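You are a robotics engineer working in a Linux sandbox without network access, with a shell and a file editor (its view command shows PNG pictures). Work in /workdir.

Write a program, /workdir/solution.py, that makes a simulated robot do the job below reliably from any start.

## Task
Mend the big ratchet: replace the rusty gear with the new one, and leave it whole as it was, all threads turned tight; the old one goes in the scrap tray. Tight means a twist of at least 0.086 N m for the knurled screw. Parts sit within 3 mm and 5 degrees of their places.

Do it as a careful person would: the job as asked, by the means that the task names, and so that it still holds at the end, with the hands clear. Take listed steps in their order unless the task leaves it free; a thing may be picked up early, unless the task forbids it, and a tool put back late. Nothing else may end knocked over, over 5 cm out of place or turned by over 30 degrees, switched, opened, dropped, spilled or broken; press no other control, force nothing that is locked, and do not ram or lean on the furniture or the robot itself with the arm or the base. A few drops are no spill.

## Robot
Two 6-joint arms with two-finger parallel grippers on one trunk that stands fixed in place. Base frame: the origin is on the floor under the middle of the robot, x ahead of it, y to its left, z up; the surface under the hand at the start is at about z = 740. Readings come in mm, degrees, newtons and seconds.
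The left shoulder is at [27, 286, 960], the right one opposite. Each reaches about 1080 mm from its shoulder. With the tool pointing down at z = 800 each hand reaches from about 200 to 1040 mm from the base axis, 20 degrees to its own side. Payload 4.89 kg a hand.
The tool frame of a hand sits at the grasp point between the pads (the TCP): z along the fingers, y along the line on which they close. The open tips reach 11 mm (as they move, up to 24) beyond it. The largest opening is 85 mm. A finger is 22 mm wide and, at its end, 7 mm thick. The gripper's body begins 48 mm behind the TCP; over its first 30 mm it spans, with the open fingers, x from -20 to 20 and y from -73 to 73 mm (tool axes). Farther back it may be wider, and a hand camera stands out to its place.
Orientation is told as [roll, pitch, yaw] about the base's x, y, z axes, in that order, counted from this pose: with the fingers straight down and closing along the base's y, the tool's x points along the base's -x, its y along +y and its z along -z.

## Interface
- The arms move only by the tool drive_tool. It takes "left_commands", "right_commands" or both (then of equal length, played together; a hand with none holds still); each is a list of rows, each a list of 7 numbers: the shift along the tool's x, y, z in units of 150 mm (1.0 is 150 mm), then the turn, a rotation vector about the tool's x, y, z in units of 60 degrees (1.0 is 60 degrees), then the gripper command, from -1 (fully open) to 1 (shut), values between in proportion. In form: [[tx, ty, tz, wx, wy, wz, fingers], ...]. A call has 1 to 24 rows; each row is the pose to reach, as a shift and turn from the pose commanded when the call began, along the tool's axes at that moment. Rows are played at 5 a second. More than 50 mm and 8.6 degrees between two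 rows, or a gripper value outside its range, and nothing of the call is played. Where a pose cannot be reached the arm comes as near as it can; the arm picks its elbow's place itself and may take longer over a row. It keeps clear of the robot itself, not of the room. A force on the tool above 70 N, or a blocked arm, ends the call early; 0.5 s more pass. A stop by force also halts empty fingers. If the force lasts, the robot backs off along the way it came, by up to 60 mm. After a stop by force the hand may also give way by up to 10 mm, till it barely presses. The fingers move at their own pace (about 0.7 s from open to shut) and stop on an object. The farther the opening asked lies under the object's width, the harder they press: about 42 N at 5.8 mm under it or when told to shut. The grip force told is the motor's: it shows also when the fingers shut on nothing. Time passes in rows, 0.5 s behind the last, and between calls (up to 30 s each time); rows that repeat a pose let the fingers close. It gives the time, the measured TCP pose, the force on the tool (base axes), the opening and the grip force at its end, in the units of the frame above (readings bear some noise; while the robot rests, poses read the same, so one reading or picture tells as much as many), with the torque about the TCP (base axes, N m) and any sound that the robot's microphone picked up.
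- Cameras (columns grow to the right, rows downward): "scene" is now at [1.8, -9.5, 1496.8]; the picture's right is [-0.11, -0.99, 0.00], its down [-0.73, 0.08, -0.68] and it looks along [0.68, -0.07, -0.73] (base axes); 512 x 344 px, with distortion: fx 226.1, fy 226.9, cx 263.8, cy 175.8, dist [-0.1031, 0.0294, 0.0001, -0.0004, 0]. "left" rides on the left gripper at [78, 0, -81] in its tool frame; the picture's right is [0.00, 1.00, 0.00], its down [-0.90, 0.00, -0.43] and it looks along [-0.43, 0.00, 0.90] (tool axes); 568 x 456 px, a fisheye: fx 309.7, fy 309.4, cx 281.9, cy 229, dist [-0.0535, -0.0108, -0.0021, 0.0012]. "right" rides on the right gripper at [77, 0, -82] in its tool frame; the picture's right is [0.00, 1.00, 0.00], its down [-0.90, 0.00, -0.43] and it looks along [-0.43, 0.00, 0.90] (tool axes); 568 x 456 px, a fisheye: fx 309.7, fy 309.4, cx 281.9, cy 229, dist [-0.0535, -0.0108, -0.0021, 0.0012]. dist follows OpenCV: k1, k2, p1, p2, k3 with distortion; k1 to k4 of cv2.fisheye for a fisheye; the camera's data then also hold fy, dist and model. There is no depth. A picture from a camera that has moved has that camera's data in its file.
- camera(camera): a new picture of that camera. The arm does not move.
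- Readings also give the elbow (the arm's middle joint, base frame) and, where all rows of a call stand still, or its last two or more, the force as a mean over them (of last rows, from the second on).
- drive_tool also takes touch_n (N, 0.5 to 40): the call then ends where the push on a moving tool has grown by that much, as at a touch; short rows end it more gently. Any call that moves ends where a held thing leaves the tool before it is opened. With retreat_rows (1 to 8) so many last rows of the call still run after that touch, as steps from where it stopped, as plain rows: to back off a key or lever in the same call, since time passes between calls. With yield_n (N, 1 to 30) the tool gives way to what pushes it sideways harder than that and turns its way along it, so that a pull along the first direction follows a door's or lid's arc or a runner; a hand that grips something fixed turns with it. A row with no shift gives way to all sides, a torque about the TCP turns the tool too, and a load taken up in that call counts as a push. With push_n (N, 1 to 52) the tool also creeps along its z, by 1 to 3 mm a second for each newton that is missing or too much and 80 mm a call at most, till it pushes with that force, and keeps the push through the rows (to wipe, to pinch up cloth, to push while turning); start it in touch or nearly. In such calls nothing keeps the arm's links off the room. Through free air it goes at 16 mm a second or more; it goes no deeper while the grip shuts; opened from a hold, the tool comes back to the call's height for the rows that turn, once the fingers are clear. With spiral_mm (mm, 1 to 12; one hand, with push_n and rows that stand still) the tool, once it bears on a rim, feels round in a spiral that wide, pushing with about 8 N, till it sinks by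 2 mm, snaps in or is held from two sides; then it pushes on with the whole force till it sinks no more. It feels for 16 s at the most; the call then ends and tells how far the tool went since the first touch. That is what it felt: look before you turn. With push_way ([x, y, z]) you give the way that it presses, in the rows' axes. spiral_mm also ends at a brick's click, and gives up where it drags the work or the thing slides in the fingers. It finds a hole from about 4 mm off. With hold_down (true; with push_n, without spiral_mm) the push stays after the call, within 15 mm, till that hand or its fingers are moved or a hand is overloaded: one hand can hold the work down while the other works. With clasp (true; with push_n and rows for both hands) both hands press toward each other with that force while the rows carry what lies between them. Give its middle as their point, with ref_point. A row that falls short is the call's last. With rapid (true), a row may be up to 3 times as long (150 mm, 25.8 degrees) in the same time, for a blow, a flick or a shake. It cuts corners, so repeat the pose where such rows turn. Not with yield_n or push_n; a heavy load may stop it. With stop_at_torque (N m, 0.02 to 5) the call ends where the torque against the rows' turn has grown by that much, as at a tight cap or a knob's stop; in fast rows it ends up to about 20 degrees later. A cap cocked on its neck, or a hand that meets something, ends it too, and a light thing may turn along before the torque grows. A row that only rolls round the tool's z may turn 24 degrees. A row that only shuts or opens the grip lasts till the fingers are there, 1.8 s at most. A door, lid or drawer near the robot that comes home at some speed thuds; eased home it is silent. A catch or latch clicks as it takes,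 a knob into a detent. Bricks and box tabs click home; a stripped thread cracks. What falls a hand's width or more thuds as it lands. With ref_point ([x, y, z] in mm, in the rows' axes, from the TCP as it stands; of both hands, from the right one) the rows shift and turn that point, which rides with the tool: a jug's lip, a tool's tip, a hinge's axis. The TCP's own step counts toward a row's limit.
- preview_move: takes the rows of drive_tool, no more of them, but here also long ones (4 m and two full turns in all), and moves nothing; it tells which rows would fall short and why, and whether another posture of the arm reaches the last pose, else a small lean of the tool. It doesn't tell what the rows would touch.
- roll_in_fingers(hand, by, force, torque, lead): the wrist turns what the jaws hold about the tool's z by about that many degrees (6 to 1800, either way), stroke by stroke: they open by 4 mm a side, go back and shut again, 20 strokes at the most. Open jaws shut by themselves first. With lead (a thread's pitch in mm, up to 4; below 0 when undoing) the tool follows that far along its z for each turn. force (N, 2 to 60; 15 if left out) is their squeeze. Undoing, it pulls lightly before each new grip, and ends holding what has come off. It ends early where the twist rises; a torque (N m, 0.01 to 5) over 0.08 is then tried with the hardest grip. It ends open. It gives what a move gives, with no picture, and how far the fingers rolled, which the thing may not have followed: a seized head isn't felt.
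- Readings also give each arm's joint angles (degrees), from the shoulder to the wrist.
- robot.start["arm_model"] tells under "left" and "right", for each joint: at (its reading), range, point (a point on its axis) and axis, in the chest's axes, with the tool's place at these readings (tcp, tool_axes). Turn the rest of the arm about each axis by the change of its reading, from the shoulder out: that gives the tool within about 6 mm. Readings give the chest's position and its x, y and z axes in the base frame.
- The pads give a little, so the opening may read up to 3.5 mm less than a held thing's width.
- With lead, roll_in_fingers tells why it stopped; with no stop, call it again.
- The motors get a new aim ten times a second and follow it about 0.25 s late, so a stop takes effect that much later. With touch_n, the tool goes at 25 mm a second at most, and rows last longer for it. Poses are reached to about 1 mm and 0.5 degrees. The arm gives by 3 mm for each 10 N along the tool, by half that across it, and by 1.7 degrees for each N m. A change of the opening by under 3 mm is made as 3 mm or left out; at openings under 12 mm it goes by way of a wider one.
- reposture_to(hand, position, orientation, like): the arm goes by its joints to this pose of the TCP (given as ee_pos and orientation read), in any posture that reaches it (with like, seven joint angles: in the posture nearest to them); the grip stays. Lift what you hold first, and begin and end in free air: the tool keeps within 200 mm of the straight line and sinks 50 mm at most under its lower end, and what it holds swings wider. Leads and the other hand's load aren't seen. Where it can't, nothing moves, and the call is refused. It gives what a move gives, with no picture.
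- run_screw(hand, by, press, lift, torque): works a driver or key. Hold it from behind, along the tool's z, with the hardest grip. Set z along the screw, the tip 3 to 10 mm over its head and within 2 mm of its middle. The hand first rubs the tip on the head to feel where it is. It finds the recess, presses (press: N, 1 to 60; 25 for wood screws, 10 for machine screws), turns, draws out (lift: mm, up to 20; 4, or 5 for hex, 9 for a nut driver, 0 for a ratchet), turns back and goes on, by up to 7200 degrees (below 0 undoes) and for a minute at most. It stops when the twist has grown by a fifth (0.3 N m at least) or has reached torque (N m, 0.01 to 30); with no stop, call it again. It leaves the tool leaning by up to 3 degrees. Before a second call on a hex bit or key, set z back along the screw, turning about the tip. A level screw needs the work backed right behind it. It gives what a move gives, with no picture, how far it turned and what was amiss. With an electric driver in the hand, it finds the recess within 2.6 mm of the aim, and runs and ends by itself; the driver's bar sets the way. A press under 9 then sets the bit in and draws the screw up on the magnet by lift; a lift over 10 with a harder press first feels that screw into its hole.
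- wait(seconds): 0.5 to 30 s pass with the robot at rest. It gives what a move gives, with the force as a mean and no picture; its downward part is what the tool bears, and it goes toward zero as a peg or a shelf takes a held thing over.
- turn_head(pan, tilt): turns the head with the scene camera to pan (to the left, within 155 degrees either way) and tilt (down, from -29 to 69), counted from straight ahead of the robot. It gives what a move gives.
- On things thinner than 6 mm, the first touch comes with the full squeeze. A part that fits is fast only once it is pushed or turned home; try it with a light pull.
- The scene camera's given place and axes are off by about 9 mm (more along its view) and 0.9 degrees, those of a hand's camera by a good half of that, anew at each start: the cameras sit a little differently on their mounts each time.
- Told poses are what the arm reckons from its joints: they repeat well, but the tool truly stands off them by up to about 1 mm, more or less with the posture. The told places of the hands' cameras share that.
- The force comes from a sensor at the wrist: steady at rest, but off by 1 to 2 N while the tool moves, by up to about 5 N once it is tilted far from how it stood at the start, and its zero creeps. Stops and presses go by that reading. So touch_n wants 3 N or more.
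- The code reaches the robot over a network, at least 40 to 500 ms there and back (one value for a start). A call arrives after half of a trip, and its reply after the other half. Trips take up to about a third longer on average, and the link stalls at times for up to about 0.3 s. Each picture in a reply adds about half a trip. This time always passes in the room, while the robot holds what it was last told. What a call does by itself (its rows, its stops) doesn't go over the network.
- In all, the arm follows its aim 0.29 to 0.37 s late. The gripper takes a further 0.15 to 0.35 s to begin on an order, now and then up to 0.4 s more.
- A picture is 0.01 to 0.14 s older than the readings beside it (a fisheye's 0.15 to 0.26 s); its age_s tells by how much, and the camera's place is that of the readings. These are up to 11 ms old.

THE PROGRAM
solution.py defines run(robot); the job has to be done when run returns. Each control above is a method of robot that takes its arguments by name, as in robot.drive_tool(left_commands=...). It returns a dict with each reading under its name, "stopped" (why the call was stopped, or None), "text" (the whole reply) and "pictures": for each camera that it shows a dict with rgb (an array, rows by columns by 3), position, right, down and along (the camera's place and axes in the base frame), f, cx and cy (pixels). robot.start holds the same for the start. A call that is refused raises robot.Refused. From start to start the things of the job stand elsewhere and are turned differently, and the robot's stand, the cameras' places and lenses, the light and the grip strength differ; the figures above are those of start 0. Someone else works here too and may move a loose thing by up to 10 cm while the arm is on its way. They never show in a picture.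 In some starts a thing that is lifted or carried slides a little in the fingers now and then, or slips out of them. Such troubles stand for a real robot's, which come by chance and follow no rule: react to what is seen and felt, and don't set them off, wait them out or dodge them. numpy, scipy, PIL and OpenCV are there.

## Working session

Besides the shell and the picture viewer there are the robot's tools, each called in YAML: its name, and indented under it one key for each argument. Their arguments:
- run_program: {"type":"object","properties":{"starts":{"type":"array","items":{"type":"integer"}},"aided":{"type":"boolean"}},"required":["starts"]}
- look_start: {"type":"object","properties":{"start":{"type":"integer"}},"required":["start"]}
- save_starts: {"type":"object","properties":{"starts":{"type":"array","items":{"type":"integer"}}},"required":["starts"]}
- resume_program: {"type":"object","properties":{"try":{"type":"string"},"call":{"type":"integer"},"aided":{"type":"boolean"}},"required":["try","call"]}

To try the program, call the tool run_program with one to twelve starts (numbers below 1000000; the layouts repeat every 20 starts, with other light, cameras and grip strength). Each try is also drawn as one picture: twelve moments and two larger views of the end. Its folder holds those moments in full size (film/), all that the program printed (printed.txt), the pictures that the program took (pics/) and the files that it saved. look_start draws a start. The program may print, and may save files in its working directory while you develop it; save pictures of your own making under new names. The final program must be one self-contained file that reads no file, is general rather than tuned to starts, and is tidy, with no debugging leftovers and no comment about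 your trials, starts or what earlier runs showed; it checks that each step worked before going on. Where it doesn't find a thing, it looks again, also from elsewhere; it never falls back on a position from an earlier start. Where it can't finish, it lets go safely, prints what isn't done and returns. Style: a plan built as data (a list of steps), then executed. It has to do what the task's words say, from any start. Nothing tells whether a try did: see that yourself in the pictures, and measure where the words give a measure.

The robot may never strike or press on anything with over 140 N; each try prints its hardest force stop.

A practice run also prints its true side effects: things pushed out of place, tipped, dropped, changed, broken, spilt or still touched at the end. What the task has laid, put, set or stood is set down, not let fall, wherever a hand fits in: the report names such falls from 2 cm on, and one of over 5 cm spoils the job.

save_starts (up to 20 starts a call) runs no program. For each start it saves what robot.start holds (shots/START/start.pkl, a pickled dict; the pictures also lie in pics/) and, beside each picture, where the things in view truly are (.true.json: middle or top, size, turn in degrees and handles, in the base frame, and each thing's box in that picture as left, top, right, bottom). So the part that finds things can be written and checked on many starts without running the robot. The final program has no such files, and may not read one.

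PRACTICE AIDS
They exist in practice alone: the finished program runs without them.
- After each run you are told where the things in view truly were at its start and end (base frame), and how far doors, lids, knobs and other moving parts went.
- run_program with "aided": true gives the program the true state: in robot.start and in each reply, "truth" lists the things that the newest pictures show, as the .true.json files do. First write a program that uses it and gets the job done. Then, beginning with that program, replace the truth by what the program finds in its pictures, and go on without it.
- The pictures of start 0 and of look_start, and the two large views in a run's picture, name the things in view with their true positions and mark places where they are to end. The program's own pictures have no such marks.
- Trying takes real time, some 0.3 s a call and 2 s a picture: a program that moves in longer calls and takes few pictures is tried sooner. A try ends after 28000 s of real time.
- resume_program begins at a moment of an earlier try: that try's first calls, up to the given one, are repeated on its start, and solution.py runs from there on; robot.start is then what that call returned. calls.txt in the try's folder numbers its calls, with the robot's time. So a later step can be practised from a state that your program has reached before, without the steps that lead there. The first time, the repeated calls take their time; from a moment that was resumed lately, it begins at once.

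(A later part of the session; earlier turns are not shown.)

View /workdir/pics/m.png

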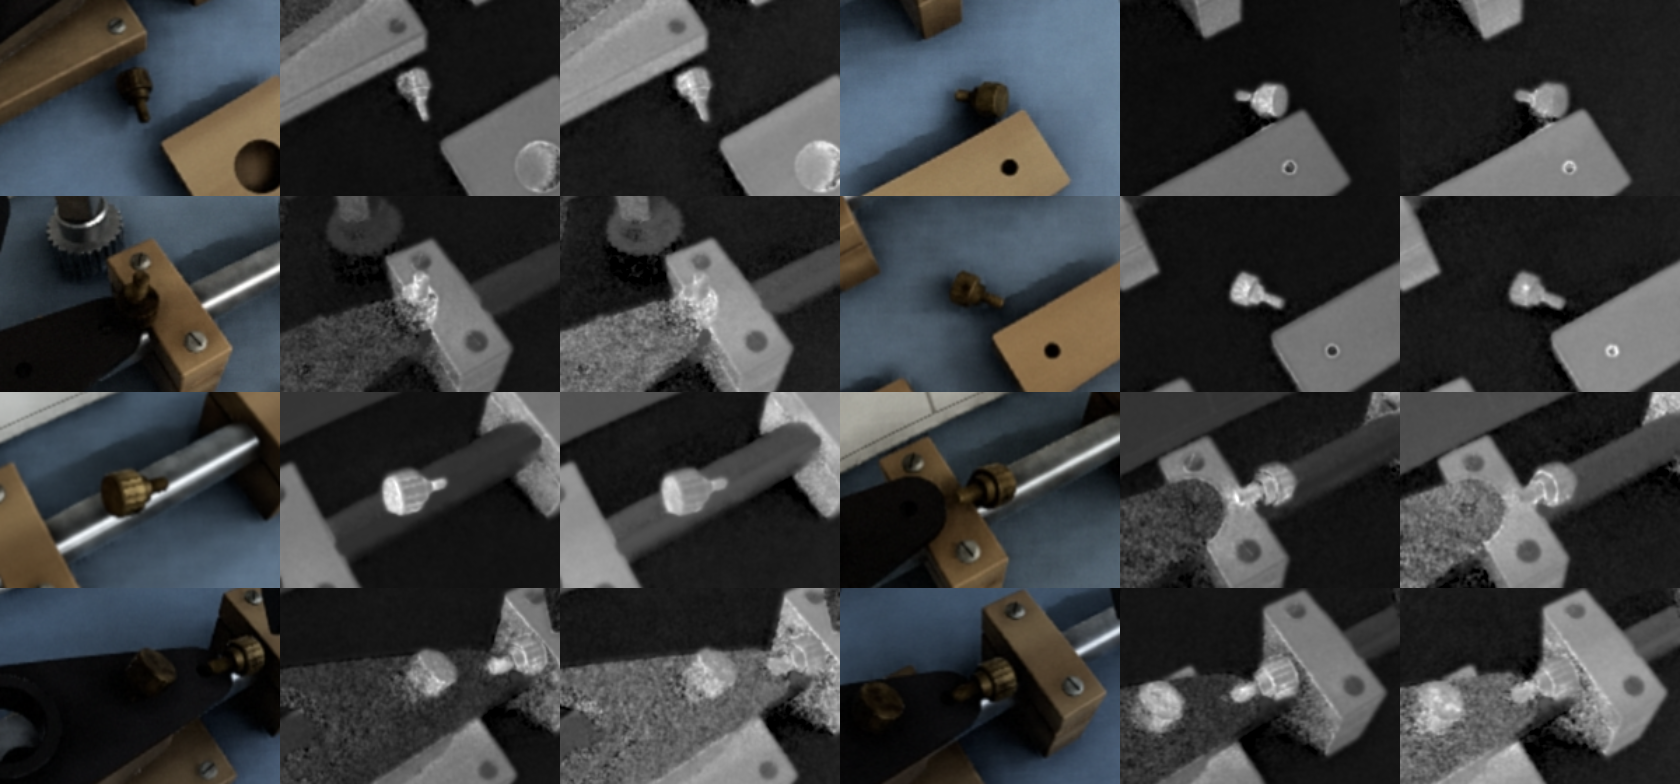

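```bash
cd /workdir; ls; wc -l src/*; cat src/p1_head.py src/p2_view.py
```

```text
__pycache__
dev
pics
runs
shots
solution.py
src
src_A
start0
   64 src/p1_head.py
  180 src/p2_view.py
   90 src/p3_find.py
  146 src/p4_arm.py
  115 src/p5_job.py
    4 src/p6_rescue.py
  315 src/p7_steps.py
  914 total
"""Mend the big ratchet: exchange its rusty gear for the new one and close it again.

Lengths are in mm and angles in degrees, in the robot's base frame. The job is the
list PLAN at the end of this file; every step looks, acts and checks its own result.
"""
import contextlib
from collections import namedtuple

import cv2
import numpy as np
from scipy import ndimage, optimize
from scipy.spatial.transform import Rotation

# The parts' dimensions. Heights of fixed things count from the table.
TABLE = 740.0
BODY_TOP = TABLE + 50.0
GEAR_SEAT = TABLE + 23.0
THREADS = {"inner": 53.0, "outer": 90.0}     # from the gear's axis toward the handle
PLATE, BOSS, BOSS_WIDTH = 5.0, 14.0, 38.6    # the cover: plate's top, collar's top and width
HEAD, SHANK, HEAD_WIDTH = 14.0, 11.0, 16.7   # a knurled screw
PITCH, THREAD_DEPTH = 1.0, 5.5
GEAR_HEIGHT, GEAR_RIM, SQUARE = 63.0, 26.5, 19.0
BLOCK_TOP, BLOCK_HOLE = TABLE + 20.0, 22.0   # the screw block; its holes lie this far from its middle
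GEAR_BLOCK_LIFT = 8.0                        # a gear in the gear block stands this much higher
TRAY_FLOOR, TRAY_RIM = TABLE + 4.0, TABLE + 32.0

UP = np.array([0.0, 0.0, 1.0])
FINGERS_DOWN = np.diag([-1.0, 1.0, -1.0])
CAMERA_IN_TOOL = np.array([77.5, 0.0, -81.5])

Pose = namedtuple("Pose", "xy yaw z score", defaults=(0.0, 1.0))


class Trouble(Exception):
    """A step could not be done."""


def heading(yaw):
    return np.array([np.cos(np.radians(yaw)), np.sin(np.radians(yaw))])


def bearing(vector):
    return float(np.degrees(np.arctan2(vector[1], vector[0])))


def wrap(angle, period=360.0):
    return (angle + period / 2) % period - period / 2


def point(xy, z):
    return np.array([xy[0], xy[1], z], float)


def distance(a, b):
    return float(np.linalg.norm(np.subtract(a[:2], b[:2])))


def attitude(yaw=0.0, pitch=0.0, roll=0.0):
    return Rotation.from_euler("xyz", [roll, pitch, yaw], degrees=True).as_matrix() @ FINGERS_DOWN


def tip_reach(opening):
    """How far the finger tips stand beyond the TCP at this opening."""
    return float(np.interp(opening, [0, 17, 30, 45, 60, 85], [23.4, 23.6, 23.0, 21.1, 18.3, 10.4]))


# ---------------------------------------------------------------------------- pictures

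class View:
    """A hand camera's picture, with the geometry to relate its pixels to the room."""

    def __init__(self, picture, mount, tcp, axes, opening):
        self.rgb = picture["rgb"]
        left, _, right = np.linalg.svd(np.array([picture[k] for k in ("right", "down", "along")], float).T)
        self.told_axes, self.told_place = left @ right, np.array(picture["position"], float)
        self.focal = np.array([picture["f"], picture["fy"]], float)
        self.centre = np.array([picture["cx"], picture["cy"]], float)
        self.lens = np.array(picture["dist"], float)
        self.tcp, self.tool_axes, self.opening = tcp, axes, opening
        self.set_mount(mount)
        self.smooth = cv2.GaussianBlur(self.rgb.astype(np.float32), (0, 0), 0.7)
        self.clear = self._clear_of_hand()
        blueness = self.smooth[..., 2] - self.smooth[..., 0]
        self.table_colour = np.median(self.smooth[blueness >= np.percentile(blueness[self.clear], 65)], axis=0)

    def set_mount(self, mount):
        """Correct the told camera pose by a shift and a turn along the camera's own axes."""
        self.place = self.told_place + self.told_axes @ mount[:3]
        self.axes = self.told_axes @ Rotation.from_rotvec(mount[3:], degrees=True).as_matrix()
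        return self

    def project(self, points):
        q = (np.asarray(points, float) - self.place) @ self.axes
        radius = np.maximum(np.hypot(q[..., 0], q[..., 1]), 1e-9)
        angle = np.minimum(np.arctan2(radius, q[..., 2]), 1.45)
        bent = angle * np.polyval([*self.lens[::-1], 1.0], angle ** 2)
        return q[..., :2] * (bent / radius)[..., None] * self.focal + self.centre

    def on_level(self, pixel, z):
        """The point at height z that shows at this pixel."""
        m = (np.asarray(pixel, float) - self.centre) / self.focal
        angle = bent = max(np.linalg.norm(m), 1e-9)
        for _ in range(15):
            angle = bent / np.polyval([*self.lens[::-1], 1.0], angle ** 2)
        ray = self.axes @ np.append(m * np.sin(angle) / bent, np.cos(angle))
        return (self.place + ray * (z - self.place[2]) / ray[2])[:2]

    def _clear_of_hand(self):
        rows, cols = np.indices(self.rgb.shape[:2])
        off_axis = np.hypot((cols - self.centre[0]) / self.focal[0], (rows - self.centre[1]) / self.focal[1])
        clear = (off_axis < 0.86).astype(np.uint8)
        half, tip = self.opening / 2, tip_reach(self.opening)
        boxes = [(13, half - 1.5, half + 15, -20, tip + 2), (21, half - 1.5, half + 32, -45, tip - 36),
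                 (21, half + 10, 75, -70, tip - 45), (38, 0, 45, -110, -52)]
        for wide, y0, y1, z0, z1 in boxes:
            for side in (-1, 1):
                corners = np.array([(x, side * y, z) for x in (-wide, wide)
                                    for y in np.linspace(y0, y1, 3) for z in np.linspace(z0, z1, 3)])
                pixels = self.project(self.tcp + corners @ self.tool_axes.T)
                cv2.fillConvexPoly(clear, cv2.convexHull(pixels.round().astype(np.int32)), 0)
        return clear.astype(bool)

    def sample(self, points):
        """The colours at these points of the room, and whether each point is in clear view."""
        pixels = self.project(points).astype(np.float32)
        shape = pixels.shape[:-1]
        at = pixels.reshape(-1, 2).T[::-1]
        colours = [ndimage.map_coordinates(self.smooth[..., c], at, order=1, mode="nearest") for c in range(3)]
        seen = ndimage.map_coordinates(self.clear, at, order=0, mode="constant")
        return np.stack(colours, -1).reshape(*shape, 3), seen.reshape(shape)

    def tones(self, points):
        """Lightness, redness and yellowness (log ratios to the table's colour) at these points."""
        colours, seen = self.sample(points)
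        q = np.log((colours + 4) / (self.table_colour + 4))
        return q.mean(-1), q[..., 0] - q[..., 1], q[..., 1] - q[..., 2], seen


class Map:
    """A square piece of a picture, redrawn as a plan at one height and sorted by material."""

    def __init__(self, view, centre, z, half, step):
        line = np.arange(-half, half + step / 2, step)
        self.xy = np.stack(np.meshgrid(centre[0] + line, centre[1] + line, indexing="ij"), -1)
        self.step = step
        light, red, yellow, self.seen = view.tones(np.dstack([self.xy, np.full(self.xy.shape[:2], z)]))
        self.light, self.red, self.yellow = light, red, yellow
        self.rust = self.seen & (red > 0.7) & (yellow < 1.4 * red) & (light > -1.75)
        self.tray = self.seen & (yellow > 1.35) & (red < 0.75)
        self.warm = self.seen & (red > 0.23) & (yellow > 0.29) & (yellow < 1.3) & ~self.rust     # wood or brass
        self.black = self.seen & (light < -1.45) & (yellow < 0.5)
        self.table = self.seen & (red + yellow < 0.14) & (light > -1.3) & (light < 0.38)

    def blobs(self, mask, least, most, clean=3.0):
        """The mask's patches with an area within bounds, largest first, each as its points."""
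        kernel = cv2.getStructuringElement(cv2.MORPH_ELLIPSE, (int(clean / self.step) | 1,) * 2)
        labels, count = ndimage.label(cv2.morphologyEx(mask.astype(np.uint8), cv2.MORPH_OPEN, kernel))
        areas = np.bincount(labels.ravel()) * self.step ** 2
        return [self.xy[labels == k] for k in np.argsort(-areas) if k and least <= areas[k] <= most]


# An outline is an array of edge points in a thing's own frame: x, y, the edge's normal,
# its height, and its height where the camera sees the wall below it instead.

def circle(x, radius, z, foot=None, start=0.0, end=360.0):
    count = max(int(np.radians(end - start) * radius / 2.0), 12)
    angles = np.radians(start + (np.arange(count) + 0.5) * (end - start) / count)
    return np.array([(x + radius * np.cos(a), radius * np.sin(a), np.cos(a), np.sin(a), z,
                      z if foot is None else foot) for a in angles])


def rectangle(length, width, z, spacing=2.0):
    rows = []
    for side in (-1, 1):
        rows += [(x, side * width / 2, 0, side, z, z) for x in np.linspace(-1, 1, int(length / spacing)) * (length / 2 - 2)]
        rows += [(side * length / 2, y, side, 0, z, z) for y in np.linspace(-1, 1, int(width / spacing)) * (width / 2 - 2)]
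    return np.array(rows)


def teardrop(z, foot):
    big, small, span = 30.0, 14.0, THREADS["outer"]
    angle = np.degrees(np.arccos((big - small) / span))
    parts = [circle(0, big, z, foot, angle, 360 - angle), circle(span, small, z, foot, -angle, angle)]
    for normal in (heading(angle), heading(-angle)):
        ends = big * normal, np.array([span, 0]) + small * normal
        parts.append([(*xy, *normal, z, foot) for xy in np.linspace(*ends, 40)])
    return np.vstack(parts)


def edge_scores(view, outline, poses, width, dark):
    """How well the outline lies on edges of the picture for each pose (x, y, yaw, z), from 0 to 1."""
    turn = np.exp(1j * np.radians(poses[:, 2:3]))
    places = (outline[:, 0] + 1j * outline[:, 1]) * turn + poses[:, :1] + 1j * poses[:, 1:2]
    normals = (outline[:, 2] + 1j * outline[:, 3]) * turn
    facing = ((complex(*view.place[:2]) - places) * normals.conj()).real > 0
    heights = np.where(facing, outline[:, 5], outline[:, 4]) + poses[:, 3:]
    (outer, seen), (inner, also) = (view.sample(np.stack([p.real, p.imag, heights], -1))
                                    for p in (places + width * normals, places - width * normals))
    step = (outer - inner) / view.table_colour
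    if dark:
        strength = np.maximum(step.mean(-1), 0) * (inner.mean(-1) < 0.45 * view.table_colour.mean())
    else:
        strength = np.sqrt((step ** 2).mean(-1) + 4 * step.var(-1))
    return (strength / (strength + 0.2) * seen * also).mean(-1)


def fit_outline(views, outline, guess, reach, turn, rise=0.0, dark=False):
    """The pose, within these bounds of the guess, at which the outline fits the pictures best."""
    best = np.array([*guess.xy, guess.yaw, guess.z], float)
    lever = np.radians(np.hypot(outline[:, 0], outline[:, 1]).max())
    bounds, step = np.array([reach, reach, turn * lever, rise]), float(np.clip(reach / 5, 0.6, 2.0))
    while step > 0.05:
        steps = step * np.array([1.0, 1.0, 1.0, 1.5])
        grid = np.meshgrid(*(np.arange(-n, n + 1) for n in np.round(bounds / steps)))
        poses = best + np.stack(grid, -1).reshape(-1, 4) * steps / (1, 1, lever, 1)
        points = outline[::max(len(outline) // 38, 1)] if len(poses) > 2000 else outline
        scores = np.concatenate([np.mean([edge_scores(view, points, poses[k:k + 2000], max(step, 0.7), dark)
                                          for view in views], axis=0) for k in range(0, len(poses), 2000)])
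        best, bounds, step = poses[scores.argmax()], steps * (bounds > 0), step / 2
    return Pose(best[:2], float(best[2]), float(best[3]), float(scores.max()))


def fit_in_space(views, outline, guess, reach, turn, rise, levels, dark=False):
    """Fit the height too; if it comes out near one of the levels at which the thing can rest, take that."""
    fit = fit_outline(views, outline, guess, reach, turn, rise, dark)
    for level in levels:
        if abs(level - fit.z) < 3.5:
            return fit_outline(views, outline, fit._replace(z=level), 2.4, 2.0, dark=dark)
    return fit


def hole_centre(view, xy, z, radius):
    """The middle of the dark hole near xy, or None if there is no hole of about this radius."""
    for _ in range(4):
        plan = Map(view, xy, z, radius + 3.5, 0.2)
        apart = np.linalg.norm(plan.xy - xy, axis=-1)
        shade = np.exp(plan.light)
        around = np.median(shade[(apart > radius + 1.5) & (apart < radius + 3.5)])
        weight = np.clip((0.85 - shade / around) / 0.3, 0, 1) * (apart < radius + 1.5)
        size = np.sqrt(weight.sum() / np.pi) * plan.step
        if size < 0.4 * radius:
            return None
        xy = np.tensordot(weight, plan.xy, 2) / weight.sum()
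    return xy if 0.7 * radius < size < 1.3 * radius and plan.seen[apart < radius].all() else None
```

```bash
cd /workdir; cat src/p3_find.py src/p4_arm.py
```

```text
# ---------------------------------------------------------------------------- finding things

CHAMFER = 0.8
COVER_OUTLINE = teardrop(PLATE, 0.0)
BLOCK_OUTLINE = rectangle(84.0, 40.0, 0.0)
SQUARE_OUTLINE = rectangle(SQUARE, SQUARE, -CHAMFER, 1.0)
HEAD_OUTLINE = circle(0.0, HEAD_WIDTH / 2, -CHAMFER)


def whole_map(view, z):
    return Map(view, view.on_level(view.centre, z), z, 1.2 * (view.place[2] - z), 2.0)


def extent(patch):
    """A patch's middle, the bearing of its long side, its length and its width."""
    middle, (length, width), yaw = cv2.minAreaRect(patch.astype(np.float32))
    return np.array(middle), yaw + 90 * (width > length), max(length, width), min(length, width)


def best_of(fits, least):
    return max((fit for fit in fits if fit and fit.score >= least), key=lambda fit: fit.score, default=None)


def rust_spots(view):
    plan = whole_map(view, BODY_TOP + 15)
    return [Pose(patch.mean(0), 0.0) for patch in plan.blobs(plan.rust, 200, 4000)]


def find_ratchet(view):
    """The closed ratchet: the rusty square with the black cover round it."""
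    fits = []
    for spot in rust_spots(view):
        tail = Map(view, spot.xy, BODY_TOP + PLATE, 90, 2.0)
        if tail.black.any():
            guess = Pose(spot.xy, bearing(tail.xy[tail.black].mean(0) - spot.xy), BODY_TOP)
            fits.append(fit_outline([view], COVER_OUTLINE, guess, 18, 22, dark=True))
    return best_of(fits, 0.22)


def find_cover(view):
    """The cover, lying on the table."""
    plan, fits = whole_map(view, TABLE + PLATE), []
    for patch in plan.blobs(ndimage.binary_fill_holes(plan.black), 4000, 9500, clean=9):
        middle, yaw, _, _ = extent(patch)
        yaw += 180 * ((patch.mean(0) - middle) @ heading(yaw) > 0)
        fits.append(fit_outline([view], COVER_OUTLINE, Pose(middle - 37 * heading(yaw), yaw, TABLE), 12, 14, dark=True))
    return best_of(fits, 0.42)


def find_block(view):
    """The wooden block that has two holes for the screws."""
    plan, fits = whole_map(view, BLOCK_TOP), []
    for patch in plan.blobs(ndimage.binary_fill_holes(plan.warm), 2300, 6500, clean=7):
        middle, yaw, length, width = extent(patch)
        if 68 < length < 120 and 30 < width < 0.7 * length:
            fits.append(fit_outline([view], BLOCK_OUTLINE, Pose(middle, wrap(yaw + 90, 180) - 90, BLOCK_TOP), 10, 8))
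    return best_of(fits, 0.28)


def block_holes(block):
    return [block.xy + side * BLOCK_HOLE * heading(block.yaw) for side in (-1, 1)]


def find_tray(view):
    """The yellow tray, if all of it is in view."""
    plan = whole_map(view, TRAY_RIM)
    for patch in plan.blobs(ndimage.binary_fill_holes(plan.tray), 9000, 26000):
        middle, yaw, length, width = extent(patch)
        if 125 < length < 175 and 108 < width < 155:
            return Pose(middle, yaw, TRAY_FLOOR)
    return None


def gear_spots(view):
    """Places where something grey of a gear's size stands by itself, the likeliest first."""
    plan = whole_map(view, TABLE + GEAR_RIM)
    apart = np.hypot(*np.mgrid[-20:21, -20:21]) * plan.step
    grey = plan.seen & ~plan.table & (plan.yellow < 0.33) & (plan.light < 0.4)
    share = lambda mask, zone: cv2.filter2D(mask.astype(np.float32), -1, (zone / zone.sum()).astype(np.float32))
    score = share(grey, apart < 19) ** 2 * share(plan.table | plan.warm, (apart > 27) & (apart < 38))
    peaks = (score == ndimage.maximum_filter(score, 21)) & (score > 0.6)
    return [Pose(xy, 0.0) for xy in plan.xy[peaks][np.argsort(-score[peaks])]]


def find_head(view, xy, z):
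    """A screw's head near xy whose top is at about this height."""
    head = best_of([fit_outline([view], HEAD_OUTLINE, Pose(xy, 0.0, z), 3.0, 0.0)], 0.33)
    return head if head and Map(view, head.xy, z, 4, 1.0).warm.mean() > 0.6 else None


# ---------------------------------------------------------------------------- moving an arm

TRAVEL = TABLE + 135.0        # a TCP this high clears everything on the table
SURVEY = TABLE + 260.0
OPEN, SHUT = 85.0, 0.0
TOUCH = 5.0


class Slipped(Trouble):
    """The thing in the fingers has left them."""


class OutOfReach(Trouble):
    """The arm does not get to where it was sent."""


def line(start, end, step):
    """The poses, one a row, that lead straight from start to end."""
    way = end - start
    length, tilt, turn = np.linalg.norm(way[:3]), np.linalg.norm(way[4:]), np.linalg.norm(way[3:])
    rows = min(turn / 8.0, max(turn / 23.7, length / 0.4, tilt / 0.2))     # a pure roll may go faster
    count = int(np.ceil(max(rows, length / step)))
    return [start + way * k / count for k in range(1, count + 1)]


class Arm:
    """One arm. Each move is reckoned from the measured pose, so that errors never add up."""

    def __init__(self, robot, side):
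        self.robot, self.side, self.sign = robot, side, 1 if side == "left" else -1
        self.shoulder, self.rest = (27.0, 286.0 * self.sign), point((520.0, 430.0 * self.sign), SURVEY)
        self.mount = np.zeros(6)
        self.grip, self.load, self.taken_at = OPEN, None, None
        self._note(robot.start)

    def _note(self, reply):
        read = lambda name: reply[f"{self.side}_{name}"]
        self.pos = np.array(read("ee_pos"), float)
        self.roll, self.pitch, self.yaw = read("orientation")
        self.axes = attitude(self.yaw, self.pitch, self.roll)
        self.twist, self.opening, self.stopped = read("ft_torque")[2], read("opening"), reply["stopped"]

    def _play(self, poses, **options):
        """Play poses (x, y, z, yaw, pitch, roll); tell whether a stop asked for in the options came."""
        rows, last = [], np.zeros(3)
        for pose in poses:
            turn = Rotation.from_matrix(self.axes.T @ attitude(*pose[3:])).as_rotvec(degrees=True)
            if np.linalg.norm(turn - last) > 180:
                turn *= 1 - 360 / np.linalg.norm(turn)
            last = turn
            rows.append([*map(float, self.axes.T @ (pose[:3] - self.pos) / 150), *map(float, turn / 60),
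                         1 - 2 * self.grip / OPEN])
        try:
            self._note(self.robot.drive_tool(**{f"{self.side}_commands": rows}, **options))
        except self.robot.Refused as refusal:
            raise Trouble(f"a move was refused: {refusal}") from refusal
        if self.load and self.opening < self.load - 6:
            self.load = None
            raise Slipped("it slipped out of the fingers")
        if self.stopped and not options:
            raise Trouble(self.stopped)
        return bool(self.stopped)

    @property
    def pose(self):
        return np.array([*self.pos, self.yaw, self.pitch, self.roll])

    def move(self, place=None, yaw=None, pitch=0.0, step=40.0, via=(), **options):
        """Go straight, or through the points in `via`, by `step` a row; place and yaw stay unless given."""
        way = np.array([*(self.pos if place is None else place), self.yaw if yaw is None else yaw, pitch, 0.0]) - self.pose
        # The arm takes whole millimetres along the tool's axes, and half degrees.
        goal = self.pose + [*self.axes @ np.round(self.axes.T @ way[:3]), *np.round(way[3:] * 2) / 2]
        poses, start = [], self.pose
        for corner in via:
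            end = np.append(corner, (goal if distance(corner, start) > 12 else start)[3:])
            poses, start = poses + line(start, end, step) + [end], end
        poses += line(start, goal, step)
        return any(self._play(poses[k:k + 24], **options) for k in range(0, len(poses), 24))

    def rise(self, z):
        if self.pos[2] < z - 3:
            self.move(point(self.pos, z), pitch=self.pitch, step=15 if self.load else 35)

    def travel(self, place, yaw=0.0, pitch=0.0, over=TRAVEL, via=(), within=8.0):
        """Go up until everything is cleared, across, and down again."""
        corners = [point(xy, over) for xy in via]
        if distance(self.pos, place) > 12:
            corners = [point(self.pos, over)] * int(self.pos[2] < over - 3) + corners
            corners += [point(place, over)] * int(place[2] < over - 3)
        self.move(place, yaw, pitch, 30 if self.load else 45, corners)
        if np.linalg.norm(self.pos - place) > within:
            raise OutOfReach(f"the {self.side} arm does not reach {np.round(place)}")

        if opening != self.grip:
            self.grip, self.load = opening, None
            self._play([self.pose])

    def take(self, width):
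        """Shut the fingers, and make sure that something of this width is between them."""
        self.set_grip(SHUT)
        if not width - 3.5 < self.opening < width + 2.5:
            self._play([self.pose] * 3)
        if not width - 3.5 < self.opening < width + 2.5:
            raise Trouble(f"the fingers closed to {self.opening} mm where {width} mm were due")
        self.load, self.taken_at = width, self.pose

    def reach_down(self, xy, z, yaw, early=3.0):
        """Bring the open fingers down round a thing; they may touch down only so much early."""
        self.move(point(xy, min(self.pos[2], z + 25)), yaw)
        if self.move(point(xy, z), yaw, step=5.0, touch_n=TOUCH + 3):
            if self.pos[2] > z + early:
                raise Trouble("the fingers met something on their way down")
            z = self.pos[2] + 1
        self.move(point(xy, z), yaw)

    def set_in(self, xy, z, yaw, rim=0.0):
        """Lower the load by touch to its seat, due at z; if it meets the seat's rim, feel for the way in."""
        if not self.move(point(xy, z - 8), yaw, step=2.5, via=[point(xy, self.pos[2] - 1)], touch_n=TOUCH):
            raise Trouble("nothing was met where the seat should be")
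        if rim and self.pos[2] > z + 2:
            self._play([self.pose] * 3, push_n=6.0, spiral_mm=3.0)

    def let_go(self):
        """Put back whatever is still held, and lift the open hand clear."""
        if self.load and np.linalg.norm(self.pos - self.taken_at[:3]) > 8:
            x, y, z, yaw, _, _ = self.taken_at
            with contextlib.suppress(Trouble):
                self.travel(point((x, y), z + 40), yaw, over=TRAVEL + 20)
                self.set_in((x, y), z, yaw, rim=21.0)
        if self.grip == SHUT:
            self.set_grip(min(self.opening + 12, OPEN))
        self.rise(TRAVEL)

    def look(self):
        self._note(self.robot.wait(seconds=0.5))
        picture = self.robot.camera(camera=self.side)["pictures"][self.side]
        return View(picture, self.mount, self.pos, self.axes, self.opening)

    def peer(self, xy, z=TRAVEL):
        """Take a picture from almost straight above xy, with the fingers out of the way."""
        pitch = np.clip((815 - distance(xy, self.shoulder) - 0.7 * (z - TRAVEL)) / 5, 0.0, 15.0)   # less at full stretch
        self.travel(point(xy + np.array([35.0, 0.0]), z), pitch=pitch, within=40.0)
        return self.look()
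```

```bash
cd /workdir; cat src/p5_job.py src/p6_rescue.py src/p7_steps.py
```

```text
# ---------------------------------------------------------------------------- looking for things

LOOKOUTS = [(590, 60), (690, 10), (690, 240), (500, 250), (500, -130), (690, -170)]   # y toward the arm's own side
SEATED_GEAR_TOP = GEAR_SEAT + GEAR_HEIGHT
GEAR_TOPS = (TABLE + GEAR_HEIGHT, TABLE + GEAR_BLOCK_LIFT + GEAR_HEIGHT, SEATED_GEAR_TOP)
HEAD_TOP = BODY_TOP + PLATE + HEAD


class Job:
    """The two arms, and where things were last seen."""

    def __init__(self, robot):
        self.left, self.right = Arm(robot, "left"), Arm(robot, "right")
        self.ratchet = self.block = self.tray = None
        self.cover, self.old_gear, self.new_gear = [], [], []

    def thread(self, name):
        return self.ratchet.xy + THREADS[name] * heading(self.ratchet.yaw)

    def parking_hole(self, name):
        return block_holes(self.block)[name == "inner"]

    @property
    def yaw(self):
        """The hand's yaw at which the fingers close along the ratchet."""
        return wrap(self.ratchet.yaw + 90, 180)


def search(arm, name, spots, inspect, hints=()):
    """Find a thing: first at the hinted places, then at those spotted from one lookout after another."""
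    def places():
        yield from hints
        for x, y in LOOKOUTS:
            arm.travel(point((x, y * arm.sign), SURVEY), pitch=8.0, within=80.0)
            yield from spots(arm.look())

    for place in filter(None, places()):
        with contextlib.suppress(OutOfReach):
            found = inspect(place)
            if found:
                return found
    raise Trouble(f"{name} is nowhere to be seen")


def look_at_block(job):
    """Find the screw block; give the picture that shows it."""
    def inspect(spot):
        view = job.right.peer(spot.xy)
        block = find_block(view)
        if block and distance(block.xy, spot.xy) > 25:
            view = job.right.peer(block.xy)
            block = find_block(view)
        return block and (block, view)

    job.block, view = search(job.right, "the screw block", lambda view: [find_block(view)], inspect, [job.block])
    return view


def look_at_tray(job):
    """Find the scrap tray; give the picture that shows it."""
    def inspect(spot):
        view = job.left.peer(spot.xy, TRAVEL + 65)
        tray = find_tray(view)
        if tray and distance(tray.xy, spot.xy) > 25:
            view = job.left.peer(tray.xy, TRAVEL + 65)
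            tray = find_tray(view)
        return tray and (tray, view)

    job.tray, view = search(job.left, "the scrap tray", lambda view: [find_tray(view)], inspect, [job.tray])
    return view


def inspect_gear(arm, spot, spots=None):
    """Measure, from two sides, the square of a gear that stands at about this spot."""
    arm.rise(TRAVEL)
    arm.set_grip(OPEN)
    xy, views = spot.xy, []
    if spots:
        nearby = [near.xy for near in spots(arm.peer(xy, TRAVEL + 10)) if distance(near.xy, xy) < 120]
        xy = min(nearby, key=lambda near: distance(near, xy), default=xy)
    for yaw in (-30.0, 30.0):
        arm.travel(point(xy, TRAVEL - 15), yaw, over=TRAVEL - 15)
        views.append(arm.look())
    return best_of([fit_in_space(views, SQUARE_OUTLINE, Pose(xy, 0.0, SEATED_GEAR_TOP), 10, 45, 30, GEAR_TOPS)], 0.35)


def inspect_cover(arm, spot):
    """Measure the cover, which lies at about this spot, on the table or on the ratchet."""
    arm.rise(TRAVEL)
    arm.set_grip(OPEN)
    views = [arm.peer(spot.xy + THREADS["inner"] * heading(spot.yaw))]
    cover = best_of([find_cover(views[0]), fit_outline(views, COVER_OUTLINE, spot, 10, 20, dark=True)], 0.33)
    if not cover:
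        return None
    middle = cover.xy + THREADS["inner"] * heading(cover.yaw)
    arm.travel(point(middle, cover.z + 70), wrap(cover.yaw + 90, 180), over=TRAVEL - 15)
    views.append(arm.look())
    return best_of([fit_in_space(views, COVER_OUTLINE, cover, 5, 2, 15, (TABLE, BODY_TOP), dark=True)], 0.33)


def free_spot(job, behind, ahead, aside):
    """The nearest bare place in front of the ratchet that has this much room, along the ratchet and across."""
    job.right.travel(point(job.ratchet.xy + (-150, -30), SURVEY), pitch=8.0)
    plan = whole_map(job.right.look(), TABLE)
    offsets = np.moveaxis(np.mgrid[-90:91, -90:91], 0, -1) * plan.step
    along, across = offsets @ heading(job.ratchet.yaw), offsets @ heading(job.ratchet.yaw + 90)
    room = (along > -behind) & (along < ahead) & (np.abs(across) < aside)
    bare = ndimage.binary_closing(plan.table, iterations=2)
    free = cv2.erode(bare.astype(np.uint8), room.astype(np.uint8), borderValue=0) > 0
    spots = plan.xy[free & (plan.xy[..., 0] < job.ratchet.xy[0]) & (plan.xy[..., 0] > 330)]
    if not len(spots):
        raise Trouble("there is no bare place on the table")
    return spots[np.linalg.norm(spots - job.ratchet.xy, axis=1).argmin()]


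def rescue_screw(job, name):
    raise Trouble("the screw has fallen")


# ---------------------------------------------------------------------------- the steps

STROKE = (-120.0, 162.0)      # the yaws between which the wrist turns a screw
STROKE_LEAD = PITCH * (STROKE[1] - STROKE[0]) / 360
SCREW_GRIP, GEAR_GRIP, COVER_GRIP = 12.3, 5.0, 27.8   # the TCP above a head, a square, the cover's underside
SCREW_GAP, GEAR_GAP, COVER_GAP = 28.0, 40.0, 52.0     # openings to take them and to let them go
COVER_CARRY, COVER_ASIDE = SEATED_GEAR_TOP + COVER_GRIP + 6, 68.0
GEAR_CARRY = BODY_TOP + GEAR_HEIGHT + GEAR_GRIP + 10
TIGHT = 0.086


def make_room(job):
    job.left.travel(job.left.rest)


def find_the_ratchet(job):
    job.ratchet = search(job.right, "the ratchet", rust_spots,
                         lambda spot: find_ratchet(job.right.peer(spot.xy, TRAVEL + 35)))


def calibrate_right_camera(job):
    """Work out how the camera sits on its hand, from five sights of the screw block's holes."""
    look_at_block(job)
    arm, block, sights = job.right, job.block, []

    def misfit(x):
        holes = [point(xy, BLOCK_TOP) for xy in block_holes(Pose(x[6:8], x[8]))]
        return np.concatenate([((view.set_mount(x[:6]).project(holes) - pixels) / 0.3).ravel()
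                               for view, pixels in sights] + [x[:3] / 5.0, x[3:6] / 0.5])

    for ahead, height, yaw, pitch in ((50, 85, 0, 25), (0, 140, 0, 0), (0, 90, -90, 0), (0, 90, 90, 0), (0, 60, 0, 0)):
        arm.travel(point(block.xy + (ahead, 0), BLOCK_TOP + height), yaw, pitch, over=BLOCK_TOP + 85)
        view = arm.look()
        seen = find_block(view)
        holes = [hole_centre(view, xy, BLOCK_TOP, 3.8) for xy in block_holes(seen)] if seen else [None]
        if any(hole is None for hole in holes) or distance(seen.xy, block.xy) > 25:
            raise Trouble("the screw block's holes are not to be seen")
        holes.sort(key=lambda xy: xy @ heading(block.yaw))
        sights.append((view, view.project([point(xy, BLOCK_TOP) for xy in holes])))
    fit = optimize.least_squares(misfit, [*np.zeros(6), *block.xy, block.yaw])
    if np.abs(fit.fun).max() > 8:
        raise Trouble("the sights of the screw block do not agree")
    arm.mount, job.block = fit.x[:6], Pose(fit.x[6:8], fit.x[8], BLOCK_TOP)


def measure_ratchet(job):
    """Take the ratchet's place from its cover and its two screws together."""
    arm = job.right
    cover = inspect_cover(arm, job.ratchet)
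    if not cover or cover.z != BODY_TOP:
        raise Trouble("the cover's outline is unclear")
    view, axes = arm.look(), [cover.xy]
    for along in THREADS.values():
        head = find_head(view, cover.xy + along * heading(cover.yaw), HEAD_TOP)
        axes += [head.xy - along * heading(cover.yaw)] if head else []
    job.ratchet = cover._replace(xy=np.mean(axes, axis=0))
    job.cover, job.old_gear = [job.ratchet], [job.ratchet]


def head_on_ratchet(job, name):
    job.right.set_grip(max(job.right.grip, SCREW_GAP))
    return find_head(job.right.peer(job.thread(name)), job.thread(name), HEAD_TOP + THREAD_DEPTH)


def head_in_block(job, name):
    view = look_at_block(job)
    return find_head(view, job.parking_hole(name), BLOCK_TOP + HEAD)


def reach_for_screw(arm, xy, z, yaw):
    arm.set_grip(SCREW_GAP)
    arm.travel(point(xy, z + 30), np.clip(yaw, -20, 20))
    arm.move(point(xy, z + 30), yaw)
    arm.reach_down(xy, z, yaw)


def regrip_screw(arm, xy, z, yaw):
    """Let go of the head, bring the wrist round to this yaw and take the head again."""
    arm.set_grip(SCREW_GAP)
    arm.move(point(xy, z), yaw)
    arm.move(point(xy, z), yaw)
    arm.take(HEAD_WIDTH)


def holds_fast(arm):
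    """Pull lightly at the held screw: does its thread hold it?"""
    start = arm.pos
    held = arm.move(start + 4 * UP, step=1.0, touch_n=TOUCH)
    arm.move(start, step=2.0)
    return held


def park_screw(job, name):
    """Stand the held screw in its hole of the screw block."""
    arm = job.right
    arm.move(arm.pos + 16 * UP, step=4.0)
    look_at_block(job)
    z = BLOCK_TOP + tip_reach(HEAD_WIDTH)
    arm.move(point(job.parking_hole(name), z + 35), job.yaw, step=25.0)
    arm.set_in(job.parking_hole(name), z + 1, job.yaw, rim=SHANK)
    arm.set_grip(SCREW_GAP)


def undo_screw(job, name):
    """Turn a screw out of its thread, and leave it standing in the cover."""
    arm, xy, z = job.right, job.thread(name), HEAD_TOP + SCREW_GRIP
    reach_for_screw(arm, xy, z, STROKE[0])
    for stroke in range(1, 16):
        regrip_screw(arm, xy, z, STROKE[0])
        arm.move(arm.pos + STROKE_LEAD * UP, STROKE[1])
        if stroke * STROKE_LEAD > THREAD_DEPTH + 0.5 and not holds_fast(arm):
            arm.set_grip(SCREW_GAP)
            return
    raise Trouble("the screw does not come out")


def start_screw(job, name):
    """Bring a screw from the block to its thread, and turn it until the thread holds it."""
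    arm, xy, z = job.right, job.thread(name), HEAD_TOP + THREAD_DEPTH + SCREW_GRIP
    if head_on_ratchet(job, name):
        reach_for_screw(arm, xy, z - 2, STROKE[1])
    else:
        head = head_in_block(job, name)
        if not head:
            rescue_screw(job, name)
            head = head_in_block(job, name)
        if not head:
            raise Trouble("the screw is not in the block")
        reach_for_screw(arm, head.xy, head.z + SCREW_GRIP, job.yaw)
        arm.take(HEAD_WIDTH)
        arm.move(arm.pos + 20 * UP, step=4.0)
        arm.travel(point(xy, z + 30), job.yaw)
        arm.move(point(xy, z + 30), STROKE[1])
        arm.set_in(xy, z + 0.5, STROKE[1], rim=PLATE + 1)
        arm.move(None, STROKE[0], push_n=4.0)
    for _ in range(4):
        regrip_screw(arm, xy, z - 2, STROKE[1])
        arm.move(None, STROKE[0], push_n=4.0)
        if holds_fast(arm):
            arm.set_grip(SCREW_GAP)
            return
    raise Trouble("the thread does not take the screw")


def tighten_screw(job, name):
    """Run a started screw down to its seat, then turn on until the pads slip, and read the twist."""
    arm, xy, z = job.right, job.thread(name), HEAD_TOP + SCREW_GRIP
    if distance(arm.pos, xy) > 5 or arm.pos[2] > z + 10:
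        reach_for_screw(arm, xy, z + 1, STROKE[1])
    for _ in range(12):
        regrip_screw(arm, xy, z + 1, STROKE[1])
        if not arm.move(arm.pos - STROKE_LEAD * UP, STROKE[0], stop_at_torque=0.08):
            continue
        regrip_screw(arm, xy, z, max(arm.yaw, 0.0))
        idle, twists = arm.twist, []
        for turn in (16, 8, 8, 8, 8, 8, 8):
            arm.move(None, arm.yaw - turn)
            twists.append(arm.twist - idle)
        if max(twists) >= TIGHT:
            arm.set_grip(SCREW_GAP)
            return
    raise Trouble("the screw does not come tight")


def take_cover(job):
    arm = job.right
    cover = search(arm, "the cover", lambda view: [find_cover(view)], lambda spot: inspect_cover(arm, spot), job.cover)
    job.cover, yaw = [cover], wrap(cover.yaw + 90, 180)
    arm.set_grip(COVER_GAP)
    arm.move(point(cover.xy, arm.pos[2]), yaw)
    arm.reach_down(cover.xy, cover.z + COVER_GRIP, yaw, early=10.0)
    arm.take(BOSS_WIDTH)
    if arm.move(arm.pos + 10 * UP, step=3.4, touch_n=TOUCH + 7):
        raise Trouble("something holds the cover down")


def lay_cover(job, place, rim):
    """Carry the held cover to this place, lay it down and give its pose as it then lies."""
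    arm, z = job.right, place.z + COVER_GRIP
    job.cover.append(place)
    arm.travel(point(place.xy, COVER_CARRY if rim else z + 14), job.yaw, over=COVER_CARRY)
    arm.set_in(place.xy, z, job.yaw, rim)
    arm.set_grip(COVER_GAP)
    job.cover = [place]
    return inspect_cover(arm, place)


def take_off_cover(job):
    """Lift the cover, with the screws standing in it, and lay it across the body's end and the handle's post."""
    place = job.ratchet._replace(xy=job.ratchet.xy + COVER_ASIDE * heading(job.ratchet.yaw))
    take_cover(job)
    cover = lay_cover(job, place, 0.0)
    if not cover or distance(cover.xy, job.ratchet.xy) < 58:
        raise Trouble("the cover is not clear of the gear")


def put_on_cover(job):
    take_cover(job)
    cover = lay_cover(job, job.ratchet, 12.0)
    if not cover or cover.z != BODY_TOP or distance(cover.xy, job.ratchet.xy) > 2.0 \
            or distance(cover.xy + THREADS["outer"] * heading(cover.yaw), job.thread("outer")) > 2.0:
        raise Trouble("the cover does not sit right")


def take_gear(arm, gear):
    yaw = wrap(gear.yaw, 90)
    arm.set_grip(GEAR_GAP)
    arm.travel(point(gear.xy, gear.z + GEAR_GRIP + 30), yaw)
    arm.reach_down(gear.xy, gear.z + GEAR_GRIP, yaw)
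    arm.take(SQUARE)
    arm.move(arm.pos + 10 * UP, step=5.0)


def calibrate_left_camera(job):
    """Shift the camera's told place so that it sees the rusty gear where the right camera did."""
    job.right.travel(job.right.rest)
    arm = job.left
    arm.travel(point(job.ratchet.xy, TRAVEL - 15), 0.0)
    views = [arm.look(), arm.peer(job.ratchet.xy)]
    gear = fit_outline(views, SQUARE_OUTLINE, job.ratchet._replace(z=SEATED_GEAR_TOP), 12, 5, 12)
    if gear.score < 0.3:
        raise Trouble("the rusty gear's square is unclear")
    error = point(gear.xy, gear.z) - point(job.ratchet.xy, SEATED_GEAR_TOP)
    arm.mount = arm.mount - np.append(error @ views[0].told_axes, np.zeros(3))


def lies_in_tray(job):
    view = look_at_tray(job)
    return any(distance(spot.xy, job.tray.xy) < 55 for spot in rust_spots(view))


def scrap_old_gear(job):
    arm, z = job.left, TRAY_FLOOR + GEAR_HEIGHT + GEAR_GRIP
    if not lies_in_tray(job):
        gear = search(arm, "the rusty gear", rust_spots, lambda spot: inspect_gear(arm, spot, rust_spots), job.old_gear)
        job.old_gear = [gear]
        take_gear(arm, gear)
        arm.travel(point(job.tray.xy, z + 34), over=GEAR_CARRY)
        arm.set_in(job.tray.xy, z, 0.0)
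        arm.set_grip(GEAR_GAP)
        if not lies_in_tray(job):
            raise Trouble("the rusty gear is not in the tray")
    arm.travel(arm.rest)


def fit_new_gear(job):
    arm, z = job.right, SEATED_GEAR_TOP + GEAR_GRIP
    gear = search(arm, "the new gear", gear_spots, lambda spot: inspect_gear(arm, spot, gear_spots), job.new_gear)
    job.new_gear = [gear, job.ratchet]
    take_gear(arm, gear)
    across = heading(job.ratchet.yaw + 90)
    beside = job.ratchet.xy + 70 * across * np.sign((gear.xy - job.ratchet.xy) @ across)
    arm.travel(point(job.ratchet.xy, GEAR_CARRY), job.yaw, over=GEAR_CARRY,
               via=[beside] * (distance(gear.xy, job.ratchet.xy) > 60))
    arm.set_in(job.ratchet.xy, z, job.yaw, rim=21.0)
    arm.set_grip(GEAR_GAP)
    job.new_gear = [job.ratchet]
    gear = inspect_gear(arm, job.ratchet)
    if not gear or gear.z != SEATED_GEAR_TOP or distance(gear.xy, job.ratchet.xy) > 2.5 \
            or abs(wrap(gear.yaw - job.ratchet.yaw, 90)) > 4:
        raise Trouble("the new gear does not sit right")


def check_ratchet(job):
    arm = job.right
    view = arm.peer(job.thread("inner"))
    if not all(find_head(view, job.thread(name), HEAD_TOP) for name in THREADS):
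        raise Trouble("a screw is missing")
    arm.travel(arm.rest)


PLAN = [
    ("make room for the right arm", make_room),
    ("find the ratchet", find_the_ratchet),
    ("calibrate the right camera", calibrate_right_camera),
    ("measure the ratchet", measure_ratchet),
    ("undo the outer screw", undo_screw, "outer"),
    ("undo the inner screw", undo_screw, "inner"),
    ("take off the cover", take_off_cover),
    ("calibrate the left camera", calibrate_left_camera),
    ("put the rusty gear in the scrap tray", scrap_old_gear),
    ("fit the new gear", fit_new_gear),
    ("put on the cover", put_on_cover),
    ("start the inner screw", start_screw, "inner"),
    ("start the outer screw", start_screw, "outer"),
    ("tighten the outer screw", tighten_screw, "outer"),
    ("tighten the inner screw", tighten_screw, "inner"),
    ("look the ratchet over", check_ratchet),
]
ATTEMPTS = 5


def attempt(job, title, action, *details):
    """Try a step until it works; between tries, nothing stays in the hands."""
    for _ in range(ATTEMPTS):
        try:
            action(job, *details)
            return True
        except Trouble as trouble:
            print(f"Trying to {title}: {trouble}")
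            for arm in (job.left, job.right):
                with contextlib.suppress(Trouble):
                    arm.let_go()
    return False


def run(robot):
    job = Job(robot)
    for done, step in enumerate(PLAN):
        if not attempt(job, *step):
            print("Not done: " + "; ".join(title for title, *_ in PLAN[done:]))
            return
    print("The ratchet is mended, and the rusty gear is in the scrap tray.")
```

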